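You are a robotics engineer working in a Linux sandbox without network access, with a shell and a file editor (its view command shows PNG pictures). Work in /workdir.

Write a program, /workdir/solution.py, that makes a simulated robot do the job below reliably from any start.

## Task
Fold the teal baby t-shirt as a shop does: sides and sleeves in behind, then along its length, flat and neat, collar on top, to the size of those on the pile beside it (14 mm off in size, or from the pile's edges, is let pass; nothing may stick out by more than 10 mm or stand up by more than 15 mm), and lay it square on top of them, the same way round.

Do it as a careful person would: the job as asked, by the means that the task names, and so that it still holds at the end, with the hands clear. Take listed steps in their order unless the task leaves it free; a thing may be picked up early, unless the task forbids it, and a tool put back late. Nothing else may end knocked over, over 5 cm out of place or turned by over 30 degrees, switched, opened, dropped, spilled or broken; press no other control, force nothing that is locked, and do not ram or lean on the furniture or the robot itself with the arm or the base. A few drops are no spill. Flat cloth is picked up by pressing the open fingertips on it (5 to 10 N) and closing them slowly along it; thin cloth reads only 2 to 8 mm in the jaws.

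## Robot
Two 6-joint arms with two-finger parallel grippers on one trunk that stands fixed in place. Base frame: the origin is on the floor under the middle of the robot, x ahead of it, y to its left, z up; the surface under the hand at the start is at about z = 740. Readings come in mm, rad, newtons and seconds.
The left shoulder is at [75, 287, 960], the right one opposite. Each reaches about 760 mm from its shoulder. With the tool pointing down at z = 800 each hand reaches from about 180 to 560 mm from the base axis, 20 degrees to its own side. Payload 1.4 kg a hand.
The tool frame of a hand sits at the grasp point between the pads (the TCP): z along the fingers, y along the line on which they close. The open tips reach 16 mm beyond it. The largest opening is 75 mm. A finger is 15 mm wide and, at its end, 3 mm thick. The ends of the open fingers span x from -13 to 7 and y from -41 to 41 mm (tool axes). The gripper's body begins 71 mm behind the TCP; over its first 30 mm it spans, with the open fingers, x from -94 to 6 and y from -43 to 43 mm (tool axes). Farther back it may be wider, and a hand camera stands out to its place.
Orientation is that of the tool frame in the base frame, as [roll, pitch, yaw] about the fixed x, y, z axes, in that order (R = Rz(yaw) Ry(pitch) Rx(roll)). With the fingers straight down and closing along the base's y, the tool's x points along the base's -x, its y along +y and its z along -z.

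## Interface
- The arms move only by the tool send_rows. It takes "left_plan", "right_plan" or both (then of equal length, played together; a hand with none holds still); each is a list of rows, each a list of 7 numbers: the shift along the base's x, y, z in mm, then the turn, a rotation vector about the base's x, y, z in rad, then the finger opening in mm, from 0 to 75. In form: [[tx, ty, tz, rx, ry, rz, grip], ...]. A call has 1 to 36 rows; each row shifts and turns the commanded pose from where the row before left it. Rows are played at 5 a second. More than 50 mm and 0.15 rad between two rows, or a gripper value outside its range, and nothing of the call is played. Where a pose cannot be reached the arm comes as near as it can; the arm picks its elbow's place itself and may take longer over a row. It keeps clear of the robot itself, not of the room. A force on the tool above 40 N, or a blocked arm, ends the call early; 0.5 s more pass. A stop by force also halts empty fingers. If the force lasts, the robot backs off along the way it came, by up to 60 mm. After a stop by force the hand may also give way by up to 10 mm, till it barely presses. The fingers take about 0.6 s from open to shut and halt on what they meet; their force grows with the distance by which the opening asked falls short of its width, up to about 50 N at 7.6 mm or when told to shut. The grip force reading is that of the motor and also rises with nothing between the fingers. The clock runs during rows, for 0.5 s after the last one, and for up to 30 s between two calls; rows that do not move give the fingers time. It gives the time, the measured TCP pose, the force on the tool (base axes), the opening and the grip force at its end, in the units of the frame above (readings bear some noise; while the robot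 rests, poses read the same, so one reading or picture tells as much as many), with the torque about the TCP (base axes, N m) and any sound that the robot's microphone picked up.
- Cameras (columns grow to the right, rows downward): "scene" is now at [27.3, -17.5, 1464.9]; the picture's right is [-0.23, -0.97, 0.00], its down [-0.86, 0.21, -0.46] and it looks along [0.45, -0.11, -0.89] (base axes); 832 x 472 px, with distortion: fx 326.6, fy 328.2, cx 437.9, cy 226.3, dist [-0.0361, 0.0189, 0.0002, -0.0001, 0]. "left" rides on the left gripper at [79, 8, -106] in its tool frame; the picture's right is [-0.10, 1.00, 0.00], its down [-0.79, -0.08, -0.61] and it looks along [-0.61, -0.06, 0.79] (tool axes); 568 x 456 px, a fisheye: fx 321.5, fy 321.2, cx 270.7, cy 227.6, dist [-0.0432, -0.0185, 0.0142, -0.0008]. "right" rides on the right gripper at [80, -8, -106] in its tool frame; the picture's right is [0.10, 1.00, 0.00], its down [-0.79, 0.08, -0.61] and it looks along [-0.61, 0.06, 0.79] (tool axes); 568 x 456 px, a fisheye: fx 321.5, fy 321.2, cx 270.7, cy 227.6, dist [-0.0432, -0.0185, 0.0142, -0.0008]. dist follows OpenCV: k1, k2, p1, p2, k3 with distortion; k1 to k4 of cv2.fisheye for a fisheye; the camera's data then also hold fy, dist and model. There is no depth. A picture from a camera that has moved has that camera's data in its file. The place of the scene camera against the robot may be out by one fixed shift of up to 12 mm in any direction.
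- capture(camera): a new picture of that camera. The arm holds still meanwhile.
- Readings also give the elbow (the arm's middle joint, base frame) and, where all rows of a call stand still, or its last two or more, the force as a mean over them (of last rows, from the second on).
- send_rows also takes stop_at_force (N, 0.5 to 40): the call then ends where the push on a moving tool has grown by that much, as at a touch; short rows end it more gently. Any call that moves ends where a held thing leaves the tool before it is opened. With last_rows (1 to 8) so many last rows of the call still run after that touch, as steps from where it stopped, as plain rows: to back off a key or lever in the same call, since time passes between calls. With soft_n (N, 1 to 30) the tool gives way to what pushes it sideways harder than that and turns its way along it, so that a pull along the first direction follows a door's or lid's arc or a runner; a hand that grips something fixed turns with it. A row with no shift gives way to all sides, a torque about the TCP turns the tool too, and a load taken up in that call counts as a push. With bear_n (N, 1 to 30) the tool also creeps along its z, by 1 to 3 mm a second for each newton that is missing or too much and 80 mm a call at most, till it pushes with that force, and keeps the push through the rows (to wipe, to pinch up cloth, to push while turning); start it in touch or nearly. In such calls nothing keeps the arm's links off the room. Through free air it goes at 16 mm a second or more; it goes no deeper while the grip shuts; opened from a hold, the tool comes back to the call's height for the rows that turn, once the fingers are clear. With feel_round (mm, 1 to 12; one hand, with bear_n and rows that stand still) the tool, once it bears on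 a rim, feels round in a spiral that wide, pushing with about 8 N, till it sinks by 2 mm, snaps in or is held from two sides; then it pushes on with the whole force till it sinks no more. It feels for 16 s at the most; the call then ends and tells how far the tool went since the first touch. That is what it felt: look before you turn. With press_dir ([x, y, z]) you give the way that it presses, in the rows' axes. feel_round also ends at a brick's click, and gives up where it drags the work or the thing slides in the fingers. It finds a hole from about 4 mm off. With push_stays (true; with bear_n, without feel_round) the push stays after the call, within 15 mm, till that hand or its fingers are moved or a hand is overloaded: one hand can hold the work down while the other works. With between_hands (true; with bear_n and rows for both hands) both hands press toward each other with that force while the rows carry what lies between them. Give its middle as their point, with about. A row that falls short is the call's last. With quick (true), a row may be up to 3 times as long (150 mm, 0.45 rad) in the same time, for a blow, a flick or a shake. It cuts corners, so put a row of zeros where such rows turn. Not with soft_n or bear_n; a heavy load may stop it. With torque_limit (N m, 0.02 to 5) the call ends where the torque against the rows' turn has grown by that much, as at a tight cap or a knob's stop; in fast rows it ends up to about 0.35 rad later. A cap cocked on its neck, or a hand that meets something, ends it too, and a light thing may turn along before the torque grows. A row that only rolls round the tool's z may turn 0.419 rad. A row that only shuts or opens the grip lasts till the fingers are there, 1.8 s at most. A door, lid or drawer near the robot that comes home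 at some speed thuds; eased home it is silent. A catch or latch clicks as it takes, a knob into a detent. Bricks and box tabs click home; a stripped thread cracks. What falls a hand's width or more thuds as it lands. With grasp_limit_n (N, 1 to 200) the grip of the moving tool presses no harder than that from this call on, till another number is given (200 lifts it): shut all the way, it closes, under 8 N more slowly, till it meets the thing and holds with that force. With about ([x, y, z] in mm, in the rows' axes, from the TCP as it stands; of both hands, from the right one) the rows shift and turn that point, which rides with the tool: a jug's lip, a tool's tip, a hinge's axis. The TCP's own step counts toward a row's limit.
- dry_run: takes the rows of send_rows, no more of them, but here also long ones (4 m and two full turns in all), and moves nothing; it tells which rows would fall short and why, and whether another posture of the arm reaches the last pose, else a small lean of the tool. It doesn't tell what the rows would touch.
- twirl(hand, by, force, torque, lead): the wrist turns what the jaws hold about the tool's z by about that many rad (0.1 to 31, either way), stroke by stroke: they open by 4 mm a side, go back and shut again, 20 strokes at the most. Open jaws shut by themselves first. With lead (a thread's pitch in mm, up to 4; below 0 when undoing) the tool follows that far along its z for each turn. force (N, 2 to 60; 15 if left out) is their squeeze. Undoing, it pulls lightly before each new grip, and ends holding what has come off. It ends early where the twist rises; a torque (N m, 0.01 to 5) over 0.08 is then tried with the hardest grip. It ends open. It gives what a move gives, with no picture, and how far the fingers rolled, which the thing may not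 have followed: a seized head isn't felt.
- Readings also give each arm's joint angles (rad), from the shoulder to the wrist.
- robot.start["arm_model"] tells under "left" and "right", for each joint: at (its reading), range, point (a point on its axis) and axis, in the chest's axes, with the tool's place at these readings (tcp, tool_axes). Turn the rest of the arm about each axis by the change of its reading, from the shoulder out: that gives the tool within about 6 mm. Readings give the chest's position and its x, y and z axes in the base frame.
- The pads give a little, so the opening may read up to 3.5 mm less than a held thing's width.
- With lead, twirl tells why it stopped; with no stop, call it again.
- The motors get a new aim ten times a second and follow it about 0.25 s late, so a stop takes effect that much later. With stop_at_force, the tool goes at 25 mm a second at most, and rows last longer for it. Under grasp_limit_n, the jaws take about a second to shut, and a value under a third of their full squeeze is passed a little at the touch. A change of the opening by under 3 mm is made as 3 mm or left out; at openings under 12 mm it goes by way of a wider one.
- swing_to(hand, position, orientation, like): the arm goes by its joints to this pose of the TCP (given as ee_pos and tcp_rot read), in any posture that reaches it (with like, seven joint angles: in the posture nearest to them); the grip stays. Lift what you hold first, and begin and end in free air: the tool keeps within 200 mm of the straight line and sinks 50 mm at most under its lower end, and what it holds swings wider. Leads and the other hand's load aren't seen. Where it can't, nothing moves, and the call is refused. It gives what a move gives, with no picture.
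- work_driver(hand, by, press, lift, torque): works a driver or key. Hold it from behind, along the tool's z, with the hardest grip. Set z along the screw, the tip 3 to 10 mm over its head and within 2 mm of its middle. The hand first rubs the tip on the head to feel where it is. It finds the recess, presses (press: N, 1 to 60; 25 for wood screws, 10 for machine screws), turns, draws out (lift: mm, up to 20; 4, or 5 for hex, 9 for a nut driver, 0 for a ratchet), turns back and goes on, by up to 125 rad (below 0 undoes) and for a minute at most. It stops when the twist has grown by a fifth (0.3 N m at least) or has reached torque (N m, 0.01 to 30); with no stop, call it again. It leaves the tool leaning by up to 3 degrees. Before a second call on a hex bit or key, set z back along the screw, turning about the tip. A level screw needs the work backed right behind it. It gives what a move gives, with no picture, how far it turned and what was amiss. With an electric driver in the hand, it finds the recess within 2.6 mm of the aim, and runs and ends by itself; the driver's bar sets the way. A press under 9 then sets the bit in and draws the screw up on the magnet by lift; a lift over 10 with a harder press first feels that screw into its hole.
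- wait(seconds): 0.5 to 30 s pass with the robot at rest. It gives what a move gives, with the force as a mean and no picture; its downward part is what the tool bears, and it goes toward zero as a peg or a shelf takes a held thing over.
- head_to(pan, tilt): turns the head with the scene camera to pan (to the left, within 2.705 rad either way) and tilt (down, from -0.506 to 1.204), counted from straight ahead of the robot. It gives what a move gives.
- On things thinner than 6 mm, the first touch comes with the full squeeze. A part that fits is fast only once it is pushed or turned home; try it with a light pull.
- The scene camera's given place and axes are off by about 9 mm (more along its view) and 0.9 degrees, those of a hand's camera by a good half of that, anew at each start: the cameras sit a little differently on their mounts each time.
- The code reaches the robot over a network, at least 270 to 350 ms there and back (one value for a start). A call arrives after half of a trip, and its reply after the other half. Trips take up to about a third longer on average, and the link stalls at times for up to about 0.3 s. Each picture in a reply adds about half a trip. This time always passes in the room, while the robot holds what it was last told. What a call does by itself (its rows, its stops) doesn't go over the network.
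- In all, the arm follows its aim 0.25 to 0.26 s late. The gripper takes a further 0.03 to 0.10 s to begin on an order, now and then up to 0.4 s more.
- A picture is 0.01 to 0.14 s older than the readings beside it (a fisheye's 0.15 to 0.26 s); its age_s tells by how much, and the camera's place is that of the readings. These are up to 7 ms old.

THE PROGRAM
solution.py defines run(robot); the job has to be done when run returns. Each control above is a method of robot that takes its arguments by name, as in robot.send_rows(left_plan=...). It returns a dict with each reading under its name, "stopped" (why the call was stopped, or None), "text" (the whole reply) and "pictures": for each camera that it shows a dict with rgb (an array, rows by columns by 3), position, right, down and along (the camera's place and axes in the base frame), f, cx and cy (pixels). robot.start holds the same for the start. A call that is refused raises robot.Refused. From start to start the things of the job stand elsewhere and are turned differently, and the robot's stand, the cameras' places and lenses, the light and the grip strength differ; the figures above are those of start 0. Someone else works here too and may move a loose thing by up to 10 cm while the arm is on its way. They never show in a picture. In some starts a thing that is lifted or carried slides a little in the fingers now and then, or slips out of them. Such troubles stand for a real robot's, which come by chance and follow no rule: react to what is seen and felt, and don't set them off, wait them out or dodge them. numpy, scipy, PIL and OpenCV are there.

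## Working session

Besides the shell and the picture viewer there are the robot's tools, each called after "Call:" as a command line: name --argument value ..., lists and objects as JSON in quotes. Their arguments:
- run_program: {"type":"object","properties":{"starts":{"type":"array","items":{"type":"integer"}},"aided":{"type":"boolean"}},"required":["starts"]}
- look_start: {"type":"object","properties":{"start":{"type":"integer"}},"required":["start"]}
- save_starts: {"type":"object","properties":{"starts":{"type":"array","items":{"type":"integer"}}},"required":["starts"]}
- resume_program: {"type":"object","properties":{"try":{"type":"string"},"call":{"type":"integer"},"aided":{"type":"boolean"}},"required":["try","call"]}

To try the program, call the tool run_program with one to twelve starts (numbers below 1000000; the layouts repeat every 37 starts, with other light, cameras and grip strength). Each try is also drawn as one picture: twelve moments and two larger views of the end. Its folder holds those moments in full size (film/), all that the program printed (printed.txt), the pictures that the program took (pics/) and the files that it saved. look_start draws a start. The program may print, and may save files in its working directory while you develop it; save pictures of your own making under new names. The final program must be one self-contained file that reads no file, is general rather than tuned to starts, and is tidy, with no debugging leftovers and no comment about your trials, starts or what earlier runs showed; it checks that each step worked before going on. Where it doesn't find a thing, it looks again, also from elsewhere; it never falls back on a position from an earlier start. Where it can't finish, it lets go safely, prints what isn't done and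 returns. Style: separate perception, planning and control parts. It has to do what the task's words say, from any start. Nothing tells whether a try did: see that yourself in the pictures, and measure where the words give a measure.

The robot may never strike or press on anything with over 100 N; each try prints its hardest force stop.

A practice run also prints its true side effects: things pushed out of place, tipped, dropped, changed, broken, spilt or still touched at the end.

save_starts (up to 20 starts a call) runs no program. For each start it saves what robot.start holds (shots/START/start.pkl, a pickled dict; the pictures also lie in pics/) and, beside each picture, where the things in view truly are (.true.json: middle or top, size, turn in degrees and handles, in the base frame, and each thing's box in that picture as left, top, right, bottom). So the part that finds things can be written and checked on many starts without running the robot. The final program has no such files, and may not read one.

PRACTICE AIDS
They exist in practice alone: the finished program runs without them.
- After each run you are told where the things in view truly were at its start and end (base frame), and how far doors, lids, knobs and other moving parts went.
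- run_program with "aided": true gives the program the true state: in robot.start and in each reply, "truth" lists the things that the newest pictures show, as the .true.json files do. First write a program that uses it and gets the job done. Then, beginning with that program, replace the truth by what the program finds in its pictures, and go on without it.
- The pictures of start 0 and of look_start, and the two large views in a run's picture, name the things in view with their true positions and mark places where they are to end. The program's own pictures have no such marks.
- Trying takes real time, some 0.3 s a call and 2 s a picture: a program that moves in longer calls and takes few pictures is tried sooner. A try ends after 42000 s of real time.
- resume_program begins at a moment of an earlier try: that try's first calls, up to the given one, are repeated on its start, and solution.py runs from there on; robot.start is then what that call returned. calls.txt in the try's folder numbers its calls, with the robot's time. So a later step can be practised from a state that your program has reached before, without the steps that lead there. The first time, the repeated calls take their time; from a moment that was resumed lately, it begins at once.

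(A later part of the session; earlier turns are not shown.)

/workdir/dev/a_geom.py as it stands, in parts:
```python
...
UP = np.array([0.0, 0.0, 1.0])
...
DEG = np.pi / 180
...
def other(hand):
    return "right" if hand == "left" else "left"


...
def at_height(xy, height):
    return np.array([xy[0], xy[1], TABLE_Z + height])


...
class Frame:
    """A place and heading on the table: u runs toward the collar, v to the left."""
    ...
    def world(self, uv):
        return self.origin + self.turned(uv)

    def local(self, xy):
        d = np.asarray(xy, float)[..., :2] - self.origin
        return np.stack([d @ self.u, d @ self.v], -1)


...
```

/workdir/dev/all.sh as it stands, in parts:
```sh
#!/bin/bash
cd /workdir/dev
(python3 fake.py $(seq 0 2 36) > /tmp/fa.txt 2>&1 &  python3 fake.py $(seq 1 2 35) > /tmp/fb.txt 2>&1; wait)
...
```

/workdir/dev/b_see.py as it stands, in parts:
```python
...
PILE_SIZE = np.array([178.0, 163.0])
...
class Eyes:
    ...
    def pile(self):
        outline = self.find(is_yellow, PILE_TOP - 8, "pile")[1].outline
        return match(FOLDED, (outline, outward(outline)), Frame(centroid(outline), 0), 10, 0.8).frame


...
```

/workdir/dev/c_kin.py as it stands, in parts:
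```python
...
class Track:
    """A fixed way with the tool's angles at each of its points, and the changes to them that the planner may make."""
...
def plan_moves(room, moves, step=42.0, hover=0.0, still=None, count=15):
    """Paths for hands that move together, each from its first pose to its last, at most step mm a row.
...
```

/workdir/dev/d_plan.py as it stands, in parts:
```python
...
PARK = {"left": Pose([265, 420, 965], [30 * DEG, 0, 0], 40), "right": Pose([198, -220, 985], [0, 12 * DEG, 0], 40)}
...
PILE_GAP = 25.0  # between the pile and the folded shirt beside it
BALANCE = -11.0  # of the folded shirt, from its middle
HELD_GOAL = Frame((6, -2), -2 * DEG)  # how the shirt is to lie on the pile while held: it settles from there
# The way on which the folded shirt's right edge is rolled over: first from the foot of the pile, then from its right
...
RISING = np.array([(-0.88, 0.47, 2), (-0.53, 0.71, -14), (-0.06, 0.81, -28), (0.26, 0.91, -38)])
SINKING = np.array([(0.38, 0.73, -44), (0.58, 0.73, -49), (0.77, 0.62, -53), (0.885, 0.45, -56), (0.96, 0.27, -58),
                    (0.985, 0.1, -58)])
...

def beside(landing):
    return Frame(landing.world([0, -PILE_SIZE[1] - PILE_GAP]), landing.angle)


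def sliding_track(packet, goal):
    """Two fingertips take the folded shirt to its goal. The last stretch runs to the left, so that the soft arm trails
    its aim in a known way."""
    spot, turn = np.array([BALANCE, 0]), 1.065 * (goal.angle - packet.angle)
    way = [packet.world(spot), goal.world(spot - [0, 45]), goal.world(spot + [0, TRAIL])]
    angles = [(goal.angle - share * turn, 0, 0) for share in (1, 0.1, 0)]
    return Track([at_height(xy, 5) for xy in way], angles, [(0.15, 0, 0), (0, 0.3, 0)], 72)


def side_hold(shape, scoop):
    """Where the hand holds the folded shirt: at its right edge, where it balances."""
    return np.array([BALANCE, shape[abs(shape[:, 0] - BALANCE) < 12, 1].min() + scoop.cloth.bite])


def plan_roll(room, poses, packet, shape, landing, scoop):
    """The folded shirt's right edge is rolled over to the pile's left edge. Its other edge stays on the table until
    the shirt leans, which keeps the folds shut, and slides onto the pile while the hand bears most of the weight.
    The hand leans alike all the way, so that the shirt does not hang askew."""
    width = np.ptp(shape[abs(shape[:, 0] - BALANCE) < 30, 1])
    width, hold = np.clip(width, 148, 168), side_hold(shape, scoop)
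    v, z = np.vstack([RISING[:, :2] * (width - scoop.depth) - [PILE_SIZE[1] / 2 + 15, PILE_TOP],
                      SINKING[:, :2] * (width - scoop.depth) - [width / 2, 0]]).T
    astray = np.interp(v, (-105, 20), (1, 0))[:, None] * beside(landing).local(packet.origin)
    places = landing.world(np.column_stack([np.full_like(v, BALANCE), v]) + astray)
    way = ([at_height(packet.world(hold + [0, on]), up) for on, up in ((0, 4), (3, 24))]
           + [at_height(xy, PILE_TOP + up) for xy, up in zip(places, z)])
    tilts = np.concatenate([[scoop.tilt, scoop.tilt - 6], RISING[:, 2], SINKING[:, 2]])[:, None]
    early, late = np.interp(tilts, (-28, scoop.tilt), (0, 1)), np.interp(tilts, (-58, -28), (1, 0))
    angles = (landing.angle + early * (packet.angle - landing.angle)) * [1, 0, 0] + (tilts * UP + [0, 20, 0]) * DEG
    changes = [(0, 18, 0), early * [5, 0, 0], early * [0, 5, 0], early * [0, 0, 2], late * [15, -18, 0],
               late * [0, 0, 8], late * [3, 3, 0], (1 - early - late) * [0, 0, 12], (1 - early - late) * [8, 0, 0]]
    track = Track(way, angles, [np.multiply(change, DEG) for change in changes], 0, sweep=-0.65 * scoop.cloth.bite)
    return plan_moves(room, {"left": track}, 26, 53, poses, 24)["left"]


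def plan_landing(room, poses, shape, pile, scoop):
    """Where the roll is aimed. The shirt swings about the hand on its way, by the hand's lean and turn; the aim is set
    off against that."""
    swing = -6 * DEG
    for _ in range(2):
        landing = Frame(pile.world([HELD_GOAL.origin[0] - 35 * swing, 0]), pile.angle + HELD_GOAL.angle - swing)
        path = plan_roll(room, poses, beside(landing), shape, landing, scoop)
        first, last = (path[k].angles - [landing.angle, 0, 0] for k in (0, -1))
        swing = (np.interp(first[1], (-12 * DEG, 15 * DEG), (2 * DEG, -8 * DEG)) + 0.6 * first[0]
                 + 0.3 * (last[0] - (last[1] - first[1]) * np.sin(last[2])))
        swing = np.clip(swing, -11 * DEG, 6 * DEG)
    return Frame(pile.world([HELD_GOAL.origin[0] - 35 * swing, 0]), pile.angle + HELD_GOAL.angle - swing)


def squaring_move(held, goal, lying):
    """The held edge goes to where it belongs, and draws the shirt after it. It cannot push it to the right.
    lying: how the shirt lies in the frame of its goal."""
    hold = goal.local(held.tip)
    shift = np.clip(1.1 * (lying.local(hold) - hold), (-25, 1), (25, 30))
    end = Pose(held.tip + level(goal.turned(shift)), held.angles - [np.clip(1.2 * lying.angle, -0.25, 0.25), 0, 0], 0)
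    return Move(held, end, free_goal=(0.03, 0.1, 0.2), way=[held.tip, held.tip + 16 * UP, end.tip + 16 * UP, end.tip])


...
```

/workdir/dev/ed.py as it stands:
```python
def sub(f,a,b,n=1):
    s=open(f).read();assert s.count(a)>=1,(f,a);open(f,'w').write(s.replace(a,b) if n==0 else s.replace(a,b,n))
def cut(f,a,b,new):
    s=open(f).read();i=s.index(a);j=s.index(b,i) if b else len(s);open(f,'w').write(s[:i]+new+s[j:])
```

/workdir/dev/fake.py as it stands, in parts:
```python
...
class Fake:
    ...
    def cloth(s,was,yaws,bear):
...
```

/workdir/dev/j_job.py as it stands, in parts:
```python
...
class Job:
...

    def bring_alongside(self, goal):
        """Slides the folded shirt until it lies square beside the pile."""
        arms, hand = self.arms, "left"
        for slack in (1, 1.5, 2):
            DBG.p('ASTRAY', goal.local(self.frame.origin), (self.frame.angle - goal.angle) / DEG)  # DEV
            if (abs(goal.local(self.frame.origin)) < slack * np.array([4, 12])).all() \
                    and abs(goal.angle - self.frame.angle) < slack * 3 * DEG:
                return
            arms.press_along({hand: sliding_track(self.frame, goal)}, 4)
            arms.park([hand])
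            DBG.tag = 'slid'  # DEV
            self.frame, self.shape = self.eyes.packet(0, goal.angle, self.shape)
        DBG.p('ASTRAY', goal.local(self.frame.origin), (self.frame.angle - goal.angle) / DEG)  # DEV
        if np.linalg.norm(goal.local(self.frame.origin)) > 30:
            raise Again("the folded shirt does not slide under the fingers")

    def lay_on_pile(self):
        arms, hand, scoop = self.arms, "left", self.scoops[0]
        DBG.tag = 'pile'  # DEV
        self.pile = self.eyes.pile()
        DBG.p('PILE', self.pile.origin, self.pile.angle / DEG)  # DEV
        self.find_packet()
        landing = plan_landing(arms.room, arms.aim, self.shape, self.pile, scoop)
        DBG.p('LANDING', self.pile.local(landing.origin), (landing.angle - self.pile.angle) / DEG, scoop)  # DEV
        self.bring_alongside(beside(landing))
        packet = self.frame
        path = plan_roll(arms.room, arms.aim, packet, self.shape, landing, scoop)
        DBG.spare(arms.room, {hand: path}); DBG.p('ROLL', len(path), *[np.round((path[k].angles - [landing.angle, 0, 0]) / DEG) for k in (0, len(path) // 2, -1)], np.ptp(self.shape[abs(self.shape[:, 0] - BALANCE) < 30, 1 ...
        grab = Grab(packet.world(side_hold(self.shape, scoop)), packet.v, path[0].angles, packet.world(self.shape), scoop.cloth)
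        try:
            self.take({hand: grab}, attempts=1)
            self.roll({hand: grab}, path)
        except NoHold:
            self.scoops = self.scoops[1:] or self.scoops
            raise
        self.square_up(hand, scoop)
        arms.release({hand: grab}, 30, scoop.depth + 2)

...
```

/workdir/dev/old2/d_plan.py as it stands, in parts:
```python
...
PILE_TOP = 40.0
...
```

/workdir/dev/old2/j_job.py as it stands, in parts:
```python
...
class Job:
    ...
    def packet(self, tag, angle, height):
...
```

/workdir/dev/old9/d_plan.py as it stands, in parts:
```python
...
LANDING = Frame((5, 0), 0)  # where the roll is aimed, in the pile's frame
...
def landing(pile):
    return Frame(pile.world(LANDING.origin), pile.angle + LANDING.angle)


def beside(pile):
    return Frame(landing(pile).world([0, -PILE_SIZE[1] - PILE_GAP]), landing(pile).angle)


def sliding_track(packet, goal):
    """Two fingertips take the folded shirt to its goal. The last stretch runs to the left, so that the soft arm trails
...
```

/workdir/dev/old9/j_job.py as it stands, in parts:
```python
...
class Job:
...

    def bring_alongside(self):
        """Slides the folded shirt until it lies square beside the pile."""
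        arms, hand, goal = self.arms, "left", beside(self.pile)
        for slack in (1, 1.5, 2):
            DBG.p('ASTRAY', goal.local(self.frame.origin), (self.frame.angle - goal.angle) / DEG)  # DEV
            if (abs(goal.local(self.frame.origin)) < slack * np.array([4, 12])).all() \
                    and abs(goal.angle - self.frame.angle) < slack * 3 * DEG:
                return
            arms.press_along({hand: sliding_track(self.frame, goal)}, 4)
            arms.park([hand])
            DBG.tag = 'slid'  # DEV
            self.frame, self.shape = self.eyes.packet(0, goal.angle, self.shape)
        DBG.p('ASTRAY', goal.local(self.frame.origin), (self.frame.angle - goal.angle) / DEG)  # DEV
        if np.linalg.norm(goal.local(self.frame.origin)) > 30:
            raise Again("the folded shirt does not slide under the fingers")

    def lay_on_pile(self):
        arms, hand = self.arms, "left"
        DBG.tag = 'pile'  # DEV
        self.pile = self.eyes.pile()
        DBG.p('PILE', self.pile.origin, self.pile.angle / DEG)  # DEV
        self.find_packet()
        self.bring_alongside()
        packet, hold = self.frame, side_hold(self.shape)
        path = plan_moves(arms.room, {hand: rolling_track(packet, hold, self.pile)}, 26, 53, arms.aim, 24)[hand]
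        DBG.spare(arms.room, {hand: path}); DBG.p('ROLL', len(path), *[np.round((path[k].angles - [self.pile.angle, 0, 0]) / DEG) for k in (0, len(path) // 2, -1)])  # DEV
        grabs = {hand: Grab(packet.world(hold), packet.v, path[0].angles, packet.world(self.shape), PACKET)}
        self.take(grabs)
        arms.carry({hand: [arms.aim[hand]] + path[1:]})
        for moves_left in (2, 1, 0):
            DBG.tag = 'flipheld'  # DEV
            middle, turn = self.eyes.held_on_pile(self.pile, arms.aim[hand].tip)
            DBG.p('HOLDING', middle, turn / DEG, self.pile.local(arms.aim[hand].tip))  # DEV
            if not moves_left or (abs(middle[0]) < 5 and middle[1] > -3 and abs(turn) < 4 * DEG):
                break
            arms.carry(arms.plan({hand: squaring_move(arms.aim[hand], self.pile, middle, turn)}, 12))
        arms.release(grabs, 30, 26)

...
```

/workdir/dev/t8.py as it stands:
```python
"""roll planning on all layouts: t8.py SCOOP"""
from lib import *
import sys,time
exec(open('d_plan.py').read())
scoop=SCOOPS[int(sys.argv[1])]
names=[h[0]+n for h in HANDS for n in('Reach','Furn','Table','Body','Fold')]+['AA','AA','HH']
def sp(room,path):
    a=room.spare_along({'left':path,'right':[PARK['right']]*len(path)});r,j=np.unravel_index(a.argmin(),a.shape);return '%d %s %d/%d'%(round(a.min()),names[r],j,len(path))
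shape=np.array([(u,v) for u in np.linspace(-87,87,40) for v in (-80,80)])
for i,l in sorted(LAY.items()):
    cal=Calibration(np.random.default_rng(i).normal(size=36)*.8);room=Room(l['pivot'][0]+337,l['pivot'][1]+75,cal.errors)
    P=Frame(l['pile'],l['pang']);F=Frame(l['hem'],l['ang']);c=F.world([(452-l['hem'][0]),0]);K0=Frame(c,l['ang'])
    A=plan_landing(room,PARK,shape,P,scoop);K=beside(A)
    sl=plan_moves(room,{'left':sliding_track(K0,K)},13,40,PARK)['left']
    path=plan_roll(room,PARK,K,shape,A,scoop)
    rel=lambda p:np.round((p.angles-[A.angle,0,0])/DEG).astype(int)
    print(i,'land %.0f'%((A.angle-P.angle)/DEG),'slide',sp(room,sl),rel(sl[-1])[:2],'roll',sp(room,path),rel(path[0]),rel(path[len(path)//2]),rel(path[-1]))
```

```bash
cd /workdir/dev; export OMP_NUM_THREADS=1; cat > /tmp/e2.py <<'EOF'
import sys; sys.path.insert(0,'/workdir/dev')
from ed import *
f='d_plan.py'
cut(f,'def plan_landing(','def squaring_move','')
cut(f,'def beside(landing):','def sliding_track','''def beside(pile):
    return Frame(pile.world([LANDING, -PILE_SIZE[1] - PILE_GAP]), pile.angle)


''')
cut(f,'def plan_roll(','def squaring_move','''def plan_roll(room, poses, packet, shape, pile, scoop):
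    """The folded shirt's right edge is rolled over to the pile's left edge. Its other edge stays on the table until
    the shirt leans, which keeps the folds shut, and slides onto the pile while the hand bears most of the weight.
    It then hangs as askew as the hand was turned at the scoop and has leant on since, so the one makes up for the other."""
    width = np.clip(np.ptp(shape[abs(shape[:, 0] - BALANCE) < 30, 1]), 148, 168)
    v, z = np.vstack([RISING[:, :2] * (width - scoop.depth) - [PILE_SIZE[1] / 2 + 15, PILE_TOP],
                      SINKING[:, :2] * (width - scoop.depth) - [width / 2, 0]]).T
    astray = np.interp(v, (-105, 20), (1, 0))[:, None] * beside(pile).local(packet.origin)
    places = pile.world(np.column_stack([np.full_like(v, LANDING + BALANCE), v]) + astray)
    way = ([at_height(packet.world(side_hold(shape, scoop) + [0, on]), up) for on, up in ((0, 4), (3, 24))]
           + [at_height(xy, PILE_TOP + up) for xy, up in zip(places, z)])
    tilts = np.concatenate([[scoop.tilt, scoop.tilt - 6], RISING[:, 2], SINKING[:, 2]])[:, None]
    early, late = np.interp(tilts, (-28, scoop.tilt), (0, 1)), np.interp(tilts, (-58, -44), (1, 0))
    middle = 1 - early - late
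    angles = ((pile.angle + early * (packet.angle - pile.angle)) * [1, 0, 0]
              + (tilts * UP + [0, 22, 0] - early * [0, LEANING_ON, 0]) * DEG)
    changes = [(0, 18, 0), early * [6, 6, 0], early * [3, -3, 0] / 2, early * [0, 0, 2], late * [15, -18, 0],
               late * [0, 0, 8], late * [4, 4, 0], middle * [0, 0, 12], middle * [8, 0, 0]]
    track = Track(way, angles, [np.multiply(change, DEG) for change in changes], 0, sweep=-0.65 * scoop.cloth.bite)
    return plan_moves(room, {"left": track}, 26, 53, poses, 24)["left"]


''')
sub(f,'HELD_GOAL =','''LANDING = 6.0  # along the pile, where the roll is aimed
LEANING_ON = 8.0  # degrees by which the hand leans on in the roll, against the drag of the shirt's thick end
HELD_GOAL =''')
f='j_job.py'
cut(f,'        landing = plan_landing(','        packet = self.frame','        self.bring_alongside()\n')
sub(f,'self.shape, landing, scoop)','self.shape, self.pile, scoop)')
sub(f,'[landing.angle, 0, 0]) / DEG) for k in (0, len(path) // 2, -1)]','[self.pile.angle, 0, 0]) / DEG) for k in (0, len(path) // 2, int(.66 * len(path)), -1)]')
sub(f,'def bring_alongside(self, goal):','def bring_alongside(self):')
sub(f,'''square beside the pile."""
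        arms, hand = self.arms, "left"''','''square beside the pile."""
        arms, hand, goal = self.arms, "left", beside(self.pile)''')
sub('t8.py','A=plan_landing(room,PARK,shape,P,scoop)','A=P')
sub('t8.py',"'land %.0f'%((A.angle-P.angle)/DEG),",'')
sub('t8.py',"rel(path[len(path)//2])","rel(path[int(len(path)*.66)])")
EOF
python3 /tmp/e2.py; python3 t8.py 0 > /tmp/a0.txt & python3 t8.py 1 > /tmp/a1.txt; wait; paste <(sed -E 's/slide.*roll//' /tmp/a0.txt | tr -s ' ') <(sed -E 's/slide.*roll//' /tmp/a1.txt | tr -s ' ') | sed 's/\[ /[/g'
```

```text
0 21 lTable 0/21 [0 15 30] [0 23 -42] [0 23 -58]	0 27 rReach 0/19 [0 14 23] [0 22 -44] [0 22 -58]
1 8 lReach 14/20 [-9 -14 29] [2 6 -34] [-2 24 -37]	1 7 lReach 13/19 [-8 -9 22] [2 10 -38] [2 22 -40]
2 8 lReach 17/21 [-3 38 29] [-1 47 -42] [0 46 -58]	2 23 lTable 0/19 [0 32 23] [0 40 -44] [0 40 -58]
3 21 lTable 0/21 [0 14 30] [0 22 -42] [0 22 -58]	3 28 lTable 18/19 [0 14 23] [0 22 -44] [0 22 -58]
4 8 lBody 20/21 [0 20 29] [0 27 -42] [8 12 -57]	4 8 lBody 18/19 [0 11 23] [0 19 -44] [1 17 -58]
5 17 lReach 20/21 [0 22 30] [0 30 -42] [2 27 -59]	5 11 lReach 18/19 [0 19 23] [0 26 -44] [-1 28 -57]
6 8 lTable 0/21 [-3 40 29] [0 50 -42] [0 50 -58]	6 21 lTable 0/19 [0 35 23] [0 43 -44] [0 43 -58]
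7 20 lTable 0/21 [0 21 30] [0 29 -42] [0 30 -57]	7 25 rFurn 0/19 [0 20 23] [0 28 -44] [0 29 -57]
8 21 lTable 0/21 [0 14 30] [0 22 -42] [0 22 -58]	8 28 rReach 0/19 [0 14 23] [0 22 -44] [0 22 -58]
9 8 lTable 0/21 [-2 39 29] [0 48 -42] [0 48 -58]	9 21 lFurn 0/19 [1 35 23] [0 42 -44] [0 42 -58]
10 21 lTable 0/21 [0 14 30] [0 22 -42] [0 22 -58]	10 29 lTable 0/19 [0 14 23] [0 22 -44] [0 22 -58]
11 7 lTable 0/20 [-5 -16 28] [1 0 -39] [-4 13 -42]	11 8 lReach 13/19 [-7 -13 22] [0 3 -44] [0 13 -46]
12 7 lBody 19/21 [0 13 30] [0 21 -43] [4 12 -61]	12 8 lBody 18/19 [0 8 23] [0 16 -44] [1 14 -58]
13 21 lTable 0/21 [0 14 30] [0 22 -42] [0 22 -58]	13 29 lTable 0/19 [0 14 23] [0 22 -44] [0 22 -58]
14 14 lTable 0/21 [0 34 30] [0 42 -42] [0 42 -58]	14 25 lTable 0/19 [0 28 23] [0 35 -44] [0 35 -58]
15 8 lTable 0/21 [-1 40 30] [0 49 -42] [0 49 -58]	15 20 lTable 0/19 [0 35 23] [0 43 -44] [0 43 -58]
16 9 lReach 20/21 [0 39 30] [-1 47 -41] [2 52 -52]	16 10 lReach 18/19 [0 39 23] [0 47 -44] [5 47 -53]
17 7 lBody 20/21 [1 21 29] [0 27 -43] [5 9 -59]	17 8 lBody 17/19 [1 12 23] [0 19 -44] [1 12 -58]
18 11 lBody 0/21 [-1 5 30] [0 15 -42] [1 23 -48]	18 12 lBody 0/19 [-2 6 23] [0 16 -44] [2 21 -49]
19 11 lBody 1/21 [0 17 30] [0 25 -42] [0 25 -57]	19 14 lBody 1/19 [0 16 23] [0 24 -44] [0 24 -58]
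20 19 lTable 0/21 [0 23 30] [0 31 -42] [0 31 -58]	20 28 lTable 0/19 [0 17 23] [0 24 -44] [0 24 -58]
21 21 lBody 19/21 [0 14 30] [0 22 -42] [0 22 -58]	21 20 lBody 17/19 [0 14 23] [0 22 -44] [0 22 -58]
22 16 lBody 0/21 [-2 -3 30] [0 8 -42] [-3 20 -50]	22 18 lBody 0/19 [-2 1 23] [0 12 -44] [-1 19 -52]
23 20 lTable 0/22 [0 22 30] [-3 30 -51] [18 17 -59]	23 27 rReach 0/19 [0 18 23] [-1 26 -46] [7 21 -50]
24 14 lReach 20/21 [0 16 30] [-3 24 -46] [8 18 -51]	24 14 lReach 19/20 [0 19 23] [-1 25 -49] [16 9 -49]
25 16 lTable 0/21 [0 31 30] [0 38 -42] [0 38 -58]	25 27 rReach 0/19 [0 22 23] [0 30 -44] [0 30 -58]
26 21 lTable 0/21 [0 14 30] [0 22 -42] [0 22 -58]	26 29 lTable 0/19 [0 14 23] [0 22 -44] [0 22 -58]
27 7 lBody 20/21 [1 7 30] [0 13 -44] [-3 4 -61]	27 8 lBody 18/19 [0 -3 23] [0 5 -44] [3 -2 -57]
28 21 lTable 0/21 [0 14 30] [0 22 -42] [0 22 -58]	28 23 rFurn 0/19 [0 14 23] [0 22 -44] [0 22 -58]
29 21 lTable 0/21 [0 14 30] [0 22 -42] [0 22 -58]	29 29 lTable 0/19 [0 14 23] [0 22 -44] [0 22 -58]
30 10 lReach 20/21 [0 28 30] [0 36 -42] [-8 49 -57]	30 10 lReach 18/19 [0 27 23] [0 35 -44] [-4 44 -57]
31 21 lTable 0/21 [0 14 30] [0 22 -42] [0 22 -58]	31 29 lTable 0/19 [0 14 23] [0 22 -44] [0 22 -58]
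32 14 lBody 20/21 [0 28 30] [0 36 -42] [0 36 -58]	32 20 lBody 18/19 [0 19 23] [0 26 -44] [0 26 -58]
33 18 lTable 0/21 [0 28 30] [0 35 -42] [0 35 -58]	33 28 lTable 0/19 [0 18 23] [0 26 -44] [0 26 -58]
34 15 lTable 0/21 [0 34 30] [0 41 -42] [0 41 -58]	34 26 lTable 0/19 [0 25 23] [0 32 -44] [0 32 -58]
35 4 lBody 0/21 [-7 -17 27] [0 -2 -42] [-4 12 -46]	35 6 lBody 0/19 [-6 -14 22] [0 1 -44] [-1 10 -48]
36 21 lTable 0/21 [0 14 30] [0 22 -42] [0 22 -58]	36 29 lTable 0/19 [0 14 23] [0 22 -44] [0 22 -58]
```

```bash
cd /workdir/dev; export OMP_NUM_THREADS=1; ./mk.sh a_geom.py b_see.py c_kin.py d_plan.py e_ctl.py z_dbg.py z_var.py j_job.py; (python3 fake.py 1 11 27 9 > /tmp/fa.txt 2>&1 & python3 fake.py 35 2 30 4 > /tmp/fb.txt 2>&1; wait); cat /tmp/fa.txt /tmp/fb.txt; grep -hE "SPARE|Error|AGAIN|HOLDING|LIFTED|ROLL" /tmp/fk/{1,35,2,30}/log.txt | cut -c1-150
```

```text
built
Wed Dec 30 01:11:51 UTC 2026
The shirt is folded and lies on the pile.
1 t 238 cpu 32 worst (-35, 'rReach', 36, 8) box [-79. -84.] [95. 78.]
The shirt is folded and lies on the pile.
11 t 239 cpu 30 worst (-3, 'rReach', 36, 8) box [-79. -80.] [95. 82.]
The shirt is folded and lies on the pile.
27 t 237 cpu 28 worst (0, 'HH', 122, 8) box [-81. -83.] [93. 79.]
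The shirt is folded and lies on the pile.
9 t 235 cpu 38 worst (2, 'HH', 98, 15) box [-82. -79.] [92. 83.]
The shirt is folded and lies on the pile.
35 t 251 cpu 32 worst (-4, 'lReach', 26, 8) box [-79. -83.] [95. 79.]
The shirt is folded and lies on the pile.
2 t 236 cpu 28 worst (-2, 'HH', 79, 6) box [-82. -82.] [92. 80.]
The shirt is folded and lies on the pile.
30 t 224 cpu 29 worst (-3, 'HH', 87, 13) box [-82. -84.] [92. 78.]
The shirt is folded and lies on the pile.
4 t 232 cpu 29 worst (4, 'rFurn', 37, 3) box [-81. -79.] [93. 83.]
ROLL 19 [-7. -7. 22.] [  0.  10. -24.] [  0.  10. -38.] [  2.  20. -39.] 159.1
LIFTED 6.5 6.5
HOLDING [ 1.  -6.7] 4.0 [-12.6  45.3] 6.5
HOLDING [3.7 1.9] 4.0 [-9.6 53.6] 6.5
HOLDING [3.6 2.8] 4.0 [-9.6 54.6] 6.5
   SPARE 1 lReach 15/16 packet
ROLL 19 [ -6. -14.  22.] [ -0.   1. -28.] [  0.   1. -44.] [ -1.   9. -48.] 161.4
LIFTED 6.5 6.5
HOLDING [ 0.9 -5.9] 4.3 [-12.6  46.4] 6.5
HOLDING [4.4 1.8] 4.0 [-9.3 53.8] 6.5
HOLDING [3.7 2.7] 4.3 [-10.2  54.8] 6.5
ROLL 19 [ 0. 31. 23.] [  0.  39. -29.] [  0.  39. -44.] [  0.  39. -58.] 163.4
LIFTED 6.5 6.5
HOLDING [ 2.4 -5.3] 3.9 [-12.7  47.3] 6.5
HOLDING [3.6 1.7] 3.9 [-11.4  54.2] 6.5
HOLDING [3.6 2.7] 3.7 [-11.4  55.2] 6.5
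   SPARE -3 HH 14/16 locate
ROLL 19 [-0. 28. 23.] [ -0.  36. -29.] [ -0.  36. -44.] [ -1.  41. -57.] 160.0
LIFTED 6.5 6.5
HOLDING [ 2.8 -6.4] 4.2 [-12.6  45.7] 6.5
HOLDING [4.1 2. ] 4.1 [-11.4  53.9] 6.5
HOLDING [3.3 3.2] 4.2 [-11.7  54.9] 6.5
```

Call:
run_program --starts '[38,48,72,27,2,46,30,42,53,63,47,41]' --aided true

```text
start 38: the program ran to its end; ended at 293 s after 129 calls; force stops 0; side effects: none; picture: runs/034_start38/film.png
truly, at the start (base frame, mm): teal baby t-shirt middle [377.0, 37.0, 742.0], its own corners (two of the hem, then the upper outer ends) [[196.0, -100.0, 742.0], [193.0, 169.0, 745.0], [462.0, 247.0, 743.0], [467.0, -171.0, 743.0]], the middle of its top edge [537.0, 39.0, 742.0], 100% lying open; folded yellow baby t-shirt middle [379.0, 389.0, 770.0], turned -116.0 degrees; folded white baby t-shirt middle [377.0, 391.0, 750.0], turned -118.0 degrees; larder left door middle [348.0, -425.0, 998.0], turned to 0.0 degrees (shut 0.0, open 98.0)
truly, at the end (base frame, mm): teal baby t-shirt middle [379.0, 390.0, 791.0], its own corners (two of the hem, then the upper outer ends) [[467.0, 415.0, 790.0], [445.0, 327.0, 790.0], [410.0, 419.0, 795.0], [378.0, 336.0, 791.0]], the middle of its top edge [466.0, 360.0, 787.0], 29% lying open; folded yellow baby t-shirt middle [380.0, 389.0, 770.0], turned -116.0 degrees; larder left door middle [348.0, -425.0, 998.0], turned to 0.0 degrees (shut 0.0, open 98.0); folded white baby t-shirt middle [377.0, 391.0, 750.0], turned -118.0 degrees
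truly, parts that move: larder left door turns from 0 (shut) to 98 (open) degrees: 0 at the start, 0 to 0 on the way, 0 at the end
Not done: patting the shirt flat and square (it lies on the pile, but is 18 mm off the pile's size or edges).

start 48: the program ran to its end; ended at 305 s after 136 calls; force stops 0; side effects: none; picture: runs/034_start48/film.png
truly, at the start (base frame, mm): teal baby t-shirt middle [364.0, -22.0, 742.0], its own corners (two of the hem, then the upper outer ends) [[175.0, -148.0, 742.0], [188.0, 121.0, 745.0], [461.0, 183.0, 743.0], [441.0, -235.0, 743.0]], the middle of its top edge [524.0, -30.0, 742.0], 100% lying open; folded yellow baby t-shirt middle [304.0, 364.0, 770.0], turned -104.0 degrees; folded white baby t-shirt middle [301.0, 360.0, 750.0], turned -106.0 degrees; larder left door middle [298.0, -475.0, 998.0], turned to -0.0 degrees (shut 0.0, open 98.0)
truly, at the end (base frame, mm): teal baby t-shirt middle [309.0, 366.0, 791.0], its own corners (two of the hem, then the upper outer ends) [[388.0, 395.0, 790.0], [395.0, 315.0, 787.0], [331.0, 395.0, 800.0], [313.0, 314.0, 795.0]], the middle of its top edge [396.0, 354.0, 788.0], 29% lying open; folded yellow baby t-shirt middle [305.0, 365.0, 770.0], turned -103.0 degrees; folded white baby t-shirt middle [301.0, 360.0, 750.0], turned -107.0 degrees; larder left door middle [298.0, -475.0, 998.0], turned to -0.0 degrees (shut 0.0, open 98.0)
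truly, parts that move: larder left door turns from 0 (shut) to 98 (open) degrees: -0 at the start, -0 to -0 on the way, -0 at the end
Not done: patting the shirt flat and square (it lies on the pile, but is 17 mm off the pile's size or edges).

start 72: the program ran to its end; ended at 274 s after 128 calls; force stops 0; side effects: none; picture: runs/034_start72/film.png
truly, at the start (base frame, mm): teal baby t-shirt middle [361.0, -45.0, 742.0], its own corners (two of the hem, then the upper outer ends) [[175.0, -175.0, 742.0], [182.0, 94.0, 745.0], [454.0, 161.0, 743.0], [442.0, -257.0, 743.0]], the middle of its top edge [521.0, -50.0, 742.0], 100% lying open; folded yellow baby t-shirt middle [311.0, 286.0, 770.0], turned -114.0 degrees; folded white baby t-shirt middle [308.0, 286.0, 750.0], turned -116.0 degrees; larder left door middle [298.0, -525.0, 998.0], turned to 0.0 degrees (shut 0.0, open 98.0); vinegar bottle middle [365.0, -598.0, 885.0], turned -83.0 degrees
truly, at the end (base frame, mm): teal baby t-shirt middle [310.0, 283.0, 791.0], its own corners (two of the hem, then the upper outer ends) [[394.0, 295.0, 792.0], [380.0, 232.0, 791.0], [318.0, 316.0, 795.0], [323.0, 236.0, 790.0]], the middle of its top edge [399.0, 260.0, 787.0], 28% lying open; folded yellow baby t-shirt middle [311.0, 286.0, 770.0], turned -113.0 degrees; folded white baby t-shirt middle [308.0, 287.0, 750.0], turned -116.0 degrees; larder left door middle [298.0, -525.0, 998.0], turned to 0.0 degrees (shut 0.0, open 98.0)
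truly, parts that move: larder left door turns from 0 (shut) to 98 (open) degrees: 0 at the start, 0 to 0 on the way, 0 at the end
Not done: patting the shirt flat and square (it lies on the pile, but is 19 mm off the pile's size or edges).

start 27: the program ran to its end; ended at 294 s after 134 calls; force stops 0; side effects: none; picture: runs/034_start27/film.png
truly, at the start (base frame, mm): teal baby t-shirt middle [362.0, -53.0, 742.0], its own corners (two of the hem, then the upper outer ends) [[193.0, -204.0, 742.0], [168.0, 64.0, 745.0], [430.0, 163.0, 743.0], [468.0, -253.0, 743.0]], the middle of its top edge [522.0, -38.0, 742.0], 100% lying open; folded yellow baby t-shirt middle [291.0, 287.0, 770.0], turned -86.0 degrees; folded white baby t-shirt middle [290.0, 291.0, 750.0], turned -89.0 degrees; larder left door middle [298.0, -525.0, 998.0], turned to 0.0 degrees (shut 0.0, open 98.0)
truly, at the end (base frame, mm): teal baby t-shirt middle [288.0, 285.0, 791.0], its own corners (two of the hem, then the upper outer ends) [[364.0, 335.0, 789.0], [376.0, 259.0, 789.0], [299.0, 315.0, 796.0], [316.0, 249.0, 790.0]], the middle of its top edge [375.0, 293.0, 788.0], 28% lying open; folded yellow baby t-shirt middle [291.0, 287.0, 770.0], turned -86.0 degrees; folded white baby t-shirt middle [290.0, 291.0, 750.0], turned -89.0 degrees; larder left door middle [298.0, -525.0, 998.0], turned to 0.0 degrees (shut 0.0, open 98.0)
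truly, parts that move: larder left door turns from 0 (shut) to 98 (open) degrees: 0 at the start, 0 to 0 on the way, 0 at the end
The shirt is folded and lies on the pile.

start 2: the program ran to its end; ended at 279 s after 126 calls; force stops 0; side effects: none; picture: runs/034_start2/film.png
truly, at the start (base frame, mm): teal baby t-shirt middle [362.0, -51.0, 742.0], its own corners (two of the hem, then the upper outer ends) [[184.0, -192.0, 742.0], [175.0, 77.0, 745.0], [442.0, 161.0, 743.0], [456.0, -257.0, 743.0]], the middle of its top edge [522.0, -45.0, 742.0], 100% lying open; folded yellow baby t-shirt middle [388.0, 292.0, 770.0], turned -68.0 degrees; folded white baby t-shirt middle [383.0, 299.0, 750.0], turned -71.0 degrees; larder left door middle [298.0, -525.0, 998.0], turned to 0.0 degrees (shut 0.0, open 98.0)
truly, at the end (base frame, mm): teal baby t-shirt middle [379.0, 285.0, 791.0], its own corners (two of the hem, then the upper outer ends) [[445.0, 343.0, 785.0], [461.0, 278.0, 791.0], [390.0, 326.0, 796.0], [408.0, 244.0, 790.0]], the middle of its top edge [465.0, 309.0, 786.0], 28% lying open; folded yellow baby t-shirt middle [387.0, 293.0, 770.0], turned -68.0 degrees; folded white baby t-shirt middle [382.0, 300.0, 750.0], turned -71.0 degrees; larder left door middle [298.0, -525.0, 998.0], turned to 0.0 degrees (shut 0.0, open 98.0)
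truly, parts that move: larder left door turns from 0 (shut) to 98 (open) degrees: 0 at the start, 0 to 0 on the way, 0 at the end
The shirt is folded and lies on the pile.

start 46: the program ran to its end; ended at 305 s after 136 calls; force stops 0; side effects: none; picture: runs/034_start46/film.png
truly, at the start (base frame, mm): teal baby t-shirt middle [362.0, 3.0, 742.0], its own corners (two of the hem, then the upper outer ends) [[191.0, -146.0, 742.0], [169.0, 122.0, 745.0], [432.0, 219.0, 743.0], [466.0, -198.0, 743.0]], the middle of its top edge [522.0, 17.0, 742.0], 100% lying open; folded yellow baby t-shirt middle [413.0, 352.0, 770.0], turned -62.0 degrees; folded white baby t-shirt middle [407.0, 356.0, 750.0], turned -64.0 degrees; larder left door middle [298.0, -475.0, 998.0], turned to -0.0 degrees (shut 0.0, open 98.0)
truly, at the end (base frame, mm): teal baby t-shirt middle [400.0, 355.0, 791.0], its own corners (two of the hem, then the upper outer ends) [[445.0, 431.0, 789.0], [496.0, 362.0, 790.0], [389.0, 382.0, 792.0], [433.0, 329.0, 789.0]], the middle of its top edge [479.0, 394.0, 788.0], 28% lying open; folded yellow baby t-shirt middle [397.0, 371.0, 770.0], turned -62.0 degrees; folded white baby t-shirt middle [400.0, 365.0, 750.0], turned -64.0 degrees; larder left door middle [298.0, -475.0, 998.0], turned to -0.0 degrees (shut 0.0, open 98.0)
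truly, parts that move: larder left door turns from 0 (shut) to 98 (open) degrees: -0 at the start, -0 to -0 on the way, -0 at the end
The shirt is folded and lies on the pile.

start 30: the program ran to its end; ended at 288 s after 132 calls; force stops 0; side effects: none; picture: runs/034_start30/film.png
truly, at the start (base frame, mm): teal baby t-shirt middle [522.0, 39.0, 742.0], its own corners (two of the hem, then the upper outer ends) [[330.0, -82.0, 742.0], [350.0, 186.0, 745.0], [624.0, 241.0, 743.0], [594.0, -176.0, 743.0]], the middle of its top edge [682.0, 27.0, 742.0], 100% lying open; folded yellow baby t-shirt middle [549.0, 410.0, 770.0], turned -95.0 degrees; larder left door middle [448.0, -425.0, 998.0], turned to 0.0 degrees (shut 0.0, open 98.0); folded white baby t-shirt middle [546.0, 409.0, 750.0], turned -98.0 degrees
truly, at the end (base frame, mm): teal baby t-shirt middle [544.0, 403.0, 792.0], its own corners (two of the hem, then the upper outer ends) [[627.0, 423.0, 784.0], [632.0, 351.0, 789.0], [549.0, 429.0, 793.0], [567.0, 361.0, 789.0]], the middle of its top edge [625.0, 395.0, 794.0], 26% lying open; folded yellow baby t-shirt middle [550.0, 412.0, 770.0], turned -95.0 degrees; folded white baby t-shirt middle [546.0, 410.0, 750.0], turned -98.0 degrees; larder left door middle [448.0, -425.0, 998.0], turned to 0.0 degrees (shut 0.0, open 98.0)
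truly, parts that move: larder left door turns from 0 (shut) to 98 (open) degrees: 0 at the start, 0 to 0 on the way, 0 at the end
The shirt is folded and lies on the pile.

start 42: the program ran to its end; ended at 257 s after 122 calls; force stops 0; side effects: none; picture: runs/034_start42/film.png
truly, at the start (base frame, mm): teal baby t-shirt middle [533.0, 102.0, 742.0], its own corners (two of the hem, then the upper outer ends) [[343.0, -22.0, 742.0], [359.0, 246.0, 745.0], [632.0, 305.0, 743.0], [608.0, -112.0, 743.0]], the middle of its top edge [693.0, 92.0, 742.0], 100% lying open; folded yellow baby t-shirt middle [511.0, 472.0, 770.0], turned -78.0 degrees; folded white baby t-shirt middle [508.0, 480.0, 750.0], turned -80.0 degrees; larder left door middle [448.0, -375.0, 998.0], turned to 0.0 degrees (shut 0.0, open 98.0)
truly, at the end (base frame, mm): teal baby t-shirt middle [499.0, 469.0, 792.0], its own corners (two of the hem, then the upper outer ends) [[570.0, 515.0, 791.0], [582.0, 465.0, 790.0], [510.0, 483.0, 791.0], [517.0, 438.0, 789.0]], the middle of its top edge [587.0, 483.0, 788.0], 28% lying open; folded yellow baby t-shirt middle [510.0, 473.0, 770.0], turned -78.0 degrees; folded white baby t-shirt middle [507.0, 481.0, 750.0], turned -80.0 degrees
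truly, parts that move: larder left door turns from 0 (shut) to 98 (open) degrees: 0 at the start, 0 to 0 on the way, 0 at the end
The shirt is folded and lies on the pile.

start 53: the program ran to its end; ended at 254 s after 119 calls; force stops 0; side effects: none; picture: runs/034_start53/film.png
truly, at the start (base frame, mm): teal baby t-shirt middle [465.0, 84.0, 742.0], its own corners (two of the hem, then the upper outer ends) [[291.0, -61.0, 742.0], [275.0, 208.0, 745.0], [540.0, 298.0, 743.0], [565.0, -120.0, 743.0]], the middle of its top edge [625.0, 94.0, 742.0], 100% lying open; folded yellow baby t-shirt middle [492.0, 455.0, 770.0], turned -109.0 degrees; larder left door middle [398.0, -375.0, 998.0], turned to 0.0 degrees (shut 0.0, open 98.0); folded white baby t-shirt middle [489.0, 453.0, 750.0], turned -112.0 degrees
truly, at the end (base frame, mm): teal baby t-shirt middle [488.0, 457.0, 792.0], its own corners (two of the hem, then the upper outer ends) [[565.0, 467.0, 783.0], [546.0, 393.0, 790.0], [522.0, 490.0, 796.0], [487.0, 398.0, 793.0]], the middle of its top edge [568.0, 422.0, 785.0], 27% lying open; folded yellow baby t-shirt middle [496.0, 464.0, 770.0], turned -108.0 degrees; folded white baby t-shirt middle [489.0, 453.0, 750.0], turned -112.0 degrees; larder left door middle [398.0, -375.0, 998.0], turned to 0.0 degrees (shut 0.0, open 98.0)
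truly, parts that move: larder left door turns from 0 (shut) to 98 (open) degrees: 0 at the start, 0 to 0 on the way, 0 at the end
The shirt is folded and lies on the pile.

start 63: the program ran to its end; ended at 261 s after 122 calls; force stops 0; side effects: none; picture: runs/034_start63/film.png
truly, at the start (base frame, mm): teal baby t-shirt middle [444.0, 42.0, 742.0], its own corners (two of the hem, then the upper outer ends) [[267.0, -99.0, 742.0], [257.0, 170.0, 745.0], [524.0, 254.0, 743.0], [539.0, -164.0, 743.0]], the middle of its top edge [604.0, 48.0, 742.0], 100% lying open; folded yellow baby t-shirt middle [371.0, 417.0, 770.0], turned -76.0 degrees; folded white baby t-shirt middle [368.0, 425.0, 750.0], turned -79.0 degrees; larder left door middle [348.0, -425.0, 998.0], turned to 0.0 degrees (shut 0.0, open 98.0)
truly, at the end (base frame, mm): teal baby t-shirt middle [366.0, 421.0, 790.0], its own corners (two of the hem, then the upper outer ends) [[423.0, 505.0, 798.0], [464.0, 401.0, 790.0], [373.0, 454.0, 790.0], [394.0, 408.0, 785.0]], the middle of its top edge [451.0, 438.0, 788.0], 30% lying open; folded yellow baby t-shirt middle [371.0, 417.0, 770.0], turned -76.0 degrees; folded white baby t-shirt middle [368.0, 425.0, 750.0], turned -79.0 degrees
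truly, parts that move: larder left door turns from 0 (shut) to 98 (open) degrees: 0 at the start, 0 to 0 on the way, 0 at the end
The shirt is folded and lies on the pile.

start 47: the program ran to its end; ended at 278 s after 124 calls; force stops 0; side effects: none; picture: runs/034_start47/film.png
truly, at the start (base frame, mm): teal baby t-shirt middle [418.0, 49.0, 742.0], its own corners (two of the hem, then the upper outer ends) [[230.0, -79.0, 742.0], [241.0, 190.0, 745.0], [513.0, 254.0, 743.0], [497.0, -163.0, 743.0]], the middle of its top edge [578.0, 43.0, 742.0], 100% lying open; folded yellow baby t-shirt middle [335.0, 402.0, 770.0], turned -75.0 degrees; folded white baby t-shirt middle [332.0, 410.0, 750.0], turned -78.0 degrees; larder left door middle [348.0, -425.0, 998.0], turned to 0.0 degrees (shut 0.0, open 98.0)
truly, at the end (base frame, mm): teal baby t-shirt middle [328.0, 401.0, 791.0], its own corners (two of the hem, then the upper outer ends) [[392.0, 461.0, 789.0], [418.0, 377.0, 788.0], [324.0, 455.0, 794.0], [363.0, 360.0, 790.0]], the middle of its top edge [418.0, 420.0, 782.0], 28% lying open; folded yellow baby t-shirt middle [335.0, 402.0, 770.0], turned -75.0 degrees; folded white baby t-shirt middle [332.0, 410.0, 750.0], turned -78.0 degrees; larder left door middle [348.0, -425.0, 998.0], turned to 0.0 degrees (shut 0.0, open 98.0)
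truly, parts that move: larder left door turns from 0 (shut) to 98 (open) degrees: 0 at the start, 0 to 0 on the way, 0 at the end
The shirt is folded and lies on the pile.

start 41: the program ran to its end; ended at 265 s after 130 calls; force stops 0; side effects: none; picture: runs/034_start41/film.png
truly, at the start (base frame, mm): teal baby t-shirt middle [396.0, -8.0, 742.0], its own corners (two of the hem, then the upper outer ends) [[230.0, -163.0, 742.0], [199.0, 105.0, 745.0], [458.0, 210.0, 743.0], [507.0, -205.0, 743.0]], the middle of its top edge [555.0, 11.0, 742.0], 100% lying open; folded yellow baby t-shirt middle [350.0, 312.0, 770.0], turned -74.0 degrees; folded white baby t-shirt middle [346.0, 320.0, 750.0], turned -76.0 degrees; larder left door middle [348.0, -475.0, 998.0], turned to 0.0 degrees (shut 0.0, open 98.0)
truly, at the end (base frame, mm): teal baby t-shirt middle [341.0, 309.0, 791.0], its own corners (two of the hem, then the upper outer ends) [[411.0, 367.0, 789.0], [431.0, 279.0, 788.0], [351.0, 348.0, 797.0], [372.0, 274.0, 789.0]], the middle of its top edge [427.0, 329.0, 785.0], 29% lying open; folded yellow baby t-shirt middle [347.0, 318.0, 770.0], turned -75.0 degrees; folded white baby t-shirt middle [346.0, 320.0, 750.0], turned -76.0 degrees; larder left door middle [348.0, -475.0, 998.0], turned to 0.0 degrees (shut 0.0, open 98.0)
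truly, parts that move: larder left door turns from 0 (shut) to 98 (open) degrees: 0 at the start, 0 to 0 on the way, 0 at the end
The shirt is folded and lies on the pile.
```

```bash
cd /workdir/dev; cat > r1.sh <<'EOF'
#!/bin/bash
for d in $(ls -d ../runs/$1_start* | sort -t t -k3 -n); do [ -d $d ] || continue; s=${d##*start}; echo -n "$s($((s%37))): "; sed -n '/^PILE/,$p' $d/log.txt | grep -E "ROLL|ASTRAY|PINCH|LIFTED|HOLDING|LAID|FINAL|AGAIN|GIVE" | sed -E 's/\. /  /g; s/\.\]/]/g; s/ +/ /g; s/\[ /[/g; s/ \]/]/g; s/ yaw .*//; s/PINCH left/P/' | tr '\n' ';' | sed -E 's/^(ASTRAY[^;]*;)*(ASTRAY[^;]*;ROLL)/\2/' | sed 's/HOLDING/H/g;s/ASTRAY/A/g' | cut -c1-420; echo; done
EOF
chmod +x r1.sh; ./r1.sh 034; grep -h -E "AGAIN|STOP|skid.* 6$|False" ../runs/034_start*/log.txt | cut -c1-150
```

```text
2(2): A [0.8 -2.9] 2.4;ROLL 18 [2 33 22] [0 40 -32] [0 40 -42] [0 40 -58] 148.9;P 0 7.2;LIFTED 7.2 6.7;H [-2.7 -13.7] -8.7 [-12.4 40.3] 6.7;H [-4.8 -1] -6.3 [-18.3 53] 6.7;H [-5.3 1.2] -5.6 [-19.4 54] 6.7;LAID [-0.6 -3.9] -8.2 [171.3 159];LAID [-1.5 -3.8] -8.6 [176.1 159];FINAL [-97.2 -91.7] [80.7 76] off 10.2;

27(27): A [0.5 -3.7] 0.7;ROLL 19 [1 -3 23] [0 5 -29] [0 5 -43] [2 -0 -58] 151.6;P 0 7.0;LIFTED 7.0 7.0;H [8.6 -5.6] 0.5 [-12.5 41.6] 6.5;H [4.9 0.8] 2.1 [-21.4 48] 6.5;H [3 2.5] 3.2 [-24.8 49] 6.5;LAID [6.8 1.5] 2.6 [176.9 162];LAID [5.7 0.3] 3.6 [177.3 162.2];FINAL [-83.3 -79] [97.1 84.6] off 8.1;

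30(30): A [-4.7 -0.7] 0.5;ROLL 20 [0 28 23] [-0 36 -32] [-0 37 -46] [-1 42 -57] 165.8;P 0 7.0;LIFTED 7.0 6.4;H [4.8 -6.2] 0.1 [-12.7 48.5] 6.4;H [2.6 1.3] 2.5 [-17.9 55.4] 6.4;LAID [1.6 -6.8] 6.9 [168.6 173.1];LAID [0.5 -9.6] 6.9 [169.5 173.9];FINAL [-83.7 -88.4] [90.8 85.5] off 10.9;

38(1): A [2.8 -2.2] 1.6;ROLL 19 [-6 -8 22] [1 9 -25] [1 9 -39] [1 21 -40] 153.3;P 0 6.6;LIFTED 6.6 6.2;H [11.2 0.7] 8.2 [-12.5 42.5] 6.2;H [9.6 3.9] 9.8 [-18 44.9] 6.2;H [7.2 5.8] 10.2 [-20.4 45.9] 6.2;LAID [11.8 6.5] 8.2 [178 159.8];LAID [9.8 3.8] 10.0 [178.3 161];FINAL [-88.4 -81] [106.6 86.8] off 17.6;GIVE UP it lies on the pile, but is 18 mm off the pile's size or edges;

41(4): A [-2.6 -5] 1.4;ROLL 21 [1 20 29] [0 27 -28] [0 27 -42] [9 10 -56] 155.0;P 0 6.7;LIFTED 6.7 6.4;H [-2.7 -9.5] -6.3 [-12.8 50.2] 6.2;H [-2.5 -0.6] -5.4 [-16.8 59] 6.2;H [-2.6 2.1] -3.2 [-20.2 60] 6.2;LAID [2 1.9] -6.0 [175.9 167.8];LAID [0.1 3] -7.4 [177.7 167.3];FINAL [-97.2 -86.6] [84.2 81] off 8.2;

42(5): A [-2.4 0.3] 1.2;ROLL 20 [2 22 30] [0 29 -29] [0 29 -44] [4 23 -59] 147.4;P 0 7.2;LIFTED 7.2 6.7;H [0.2 -9.5] -7.3 [-12.6 46.8] 6.7;H [-3.2 -0.5] -2.8 [-20.5 55] 6.7;LAID [0.8 0.7] -4.3 [168.8 164.1];LAID [-4.5 -1.8] 0.3 [172.3 162.6];FINAL [-90.5 -82.9] [81.9 79.7] off 7.1;

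46(9): A [9.2 -6.3] 0.5;ROLL 21 [-4 40 29] [-0 51 -27] [0 51 -42] [1 49 -57] 151.8;P 0 6.9;LIFTED 6.9 6.7;H [6.4 -8.8] -3.7 [-12.7 48.6] 6.9;H [5.4 0.5] 0.3 [-23.8 56.7] 6.9;H [3.4 2.9] 2.1 [-29.4 57.7] 6.9;LAID [5.3 13.4] -1.0 [180.9 161];LAID [1.1 12.1] 0.0 [177.5 161];FINAL [-87.7 -68.4] [89.9 92.7] off 13.1;

47(10): A [-2.2 -5.7] 1.7;ROLL 21 [2 14 30] [0 22 -27] [0 22 -42] [0 22 -58] 152.4;P 0 8.2;LIFTED 8.2 7.5;H [5.7 -0.5] -1.5 [-12.7 48.9] 7.1;H [3.1 0.6] 0.5 [-20.5 49.9] 7.1;LAID [7.5 3.4] -1.2 [183.3 159.6];LAID [6 1.5] -1.2 [182.8 161.3];FINAL [-86.7 -80.3] [96.5 81.4] off 7.5;

48(11): A [-2.4 -1.1] 0.3;ROLL 20 [-3 -16 28] [0 -4 -29] [0 -4 -44] [-3 8 -45] 150.7;P 0 6.8;LIFTED 6.8 6.5;H [14.2 -1.9] 11.6 [-12.7 48.1] 6.5;H [11.6 4.4] 10.7 [-16.6 55] 6.5;H [9.3 6.3] 9.4 [-18.6 56] 6.5;LAID [12.9 3.8] 9.5 [173.1 160];LAID [10 2.2] 10.8 [174.9 159.8];FINAL [-85.9 -79.3] [105.6 92.1] off 16.6;GIVE UP it lies on the pile, but is 17 mm off the pile's size or edges;

53(16): A [-3.2 -4.2] 0.5;ROLL 20 [0 34 30] [0 42 -29] [0 42 -44] [3 48 -49] 144.7;P 0 6.9;LIFTED 6.9 6.5;H [-3.4 -7.1] 2.7 [-12.6 46.8] 6.5;H [0.9 4.4] 1.9 [-6.1 55] 6.5;LAID [5.9 5.1] 1.0 [171.8 158.4];LAID [3.3 0.8] 1.0 [172.7 156.4];FINAL [-84 -76.3] [90.6 79.7] off 6.6;

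63(26): A [-3.1 -3] 1.7;ROLL 20 [2 14 23] [0 22 -32] [0 22 -46] [0 22 -58] 163.5;P 0 7.4;LIFTED 7.4 7.4;H [4.9 -0.1] 2.2 [-12.7 47.4] 7.1;H [4.6 0.5] 2.4 [-16.1 48.4] 7.1;H [3.6 1.4] 2.8 [-18.9 49.4] 7.1;LAID [6.2 5.4] 3.1 [169 175.4];LAID [4.4 2.6] 4.4 [171.2 170.5];FINAL [-85.8 -80.2] [93.6 91.4] off 9.9;

72(35): A [3.2 -11.5] -0.2;ROLL 19 [-5 -15 22] [0 -1 -29] [0 -1 -43] [-4 8 -52] 152.1;P 0 6.7;LIFTED 6.7 6.6;H [15.6 -2] 9.9 [-12.5 41.9] 6.6;H [10.9 5.8] 10.5 [-20.9 48.6] 6.6;H [8.1 7.1] 10.4 [-23.7 49.6] 6.6;LAID [9.9 1.4] 12.9 [181.6 152.2];LAID [7.7 -0.5] 13.2 [181.2 153.5];FINAL [-88.1 -85.3] [107.7 88.6] off 18.7;GIVE UP it lies on the pile, but is 19 mm off the pile's size or edges;

touch right True -2.2 skid 5.4 6
 t123.5 w1607 n16 |r tip [579 -98 795] err [ -11 -162.3  36.1] r[-10  8 -31] F [1 0 0] op 2.6 |l tip [355 -51 763] err [ -4.1 -67.4  4 ] r[ 12 -10 -18
CARRY STOPPED 4 15
AGAIN the cloth slipped out of the fingers
CARRY STOPPED 12 16
```

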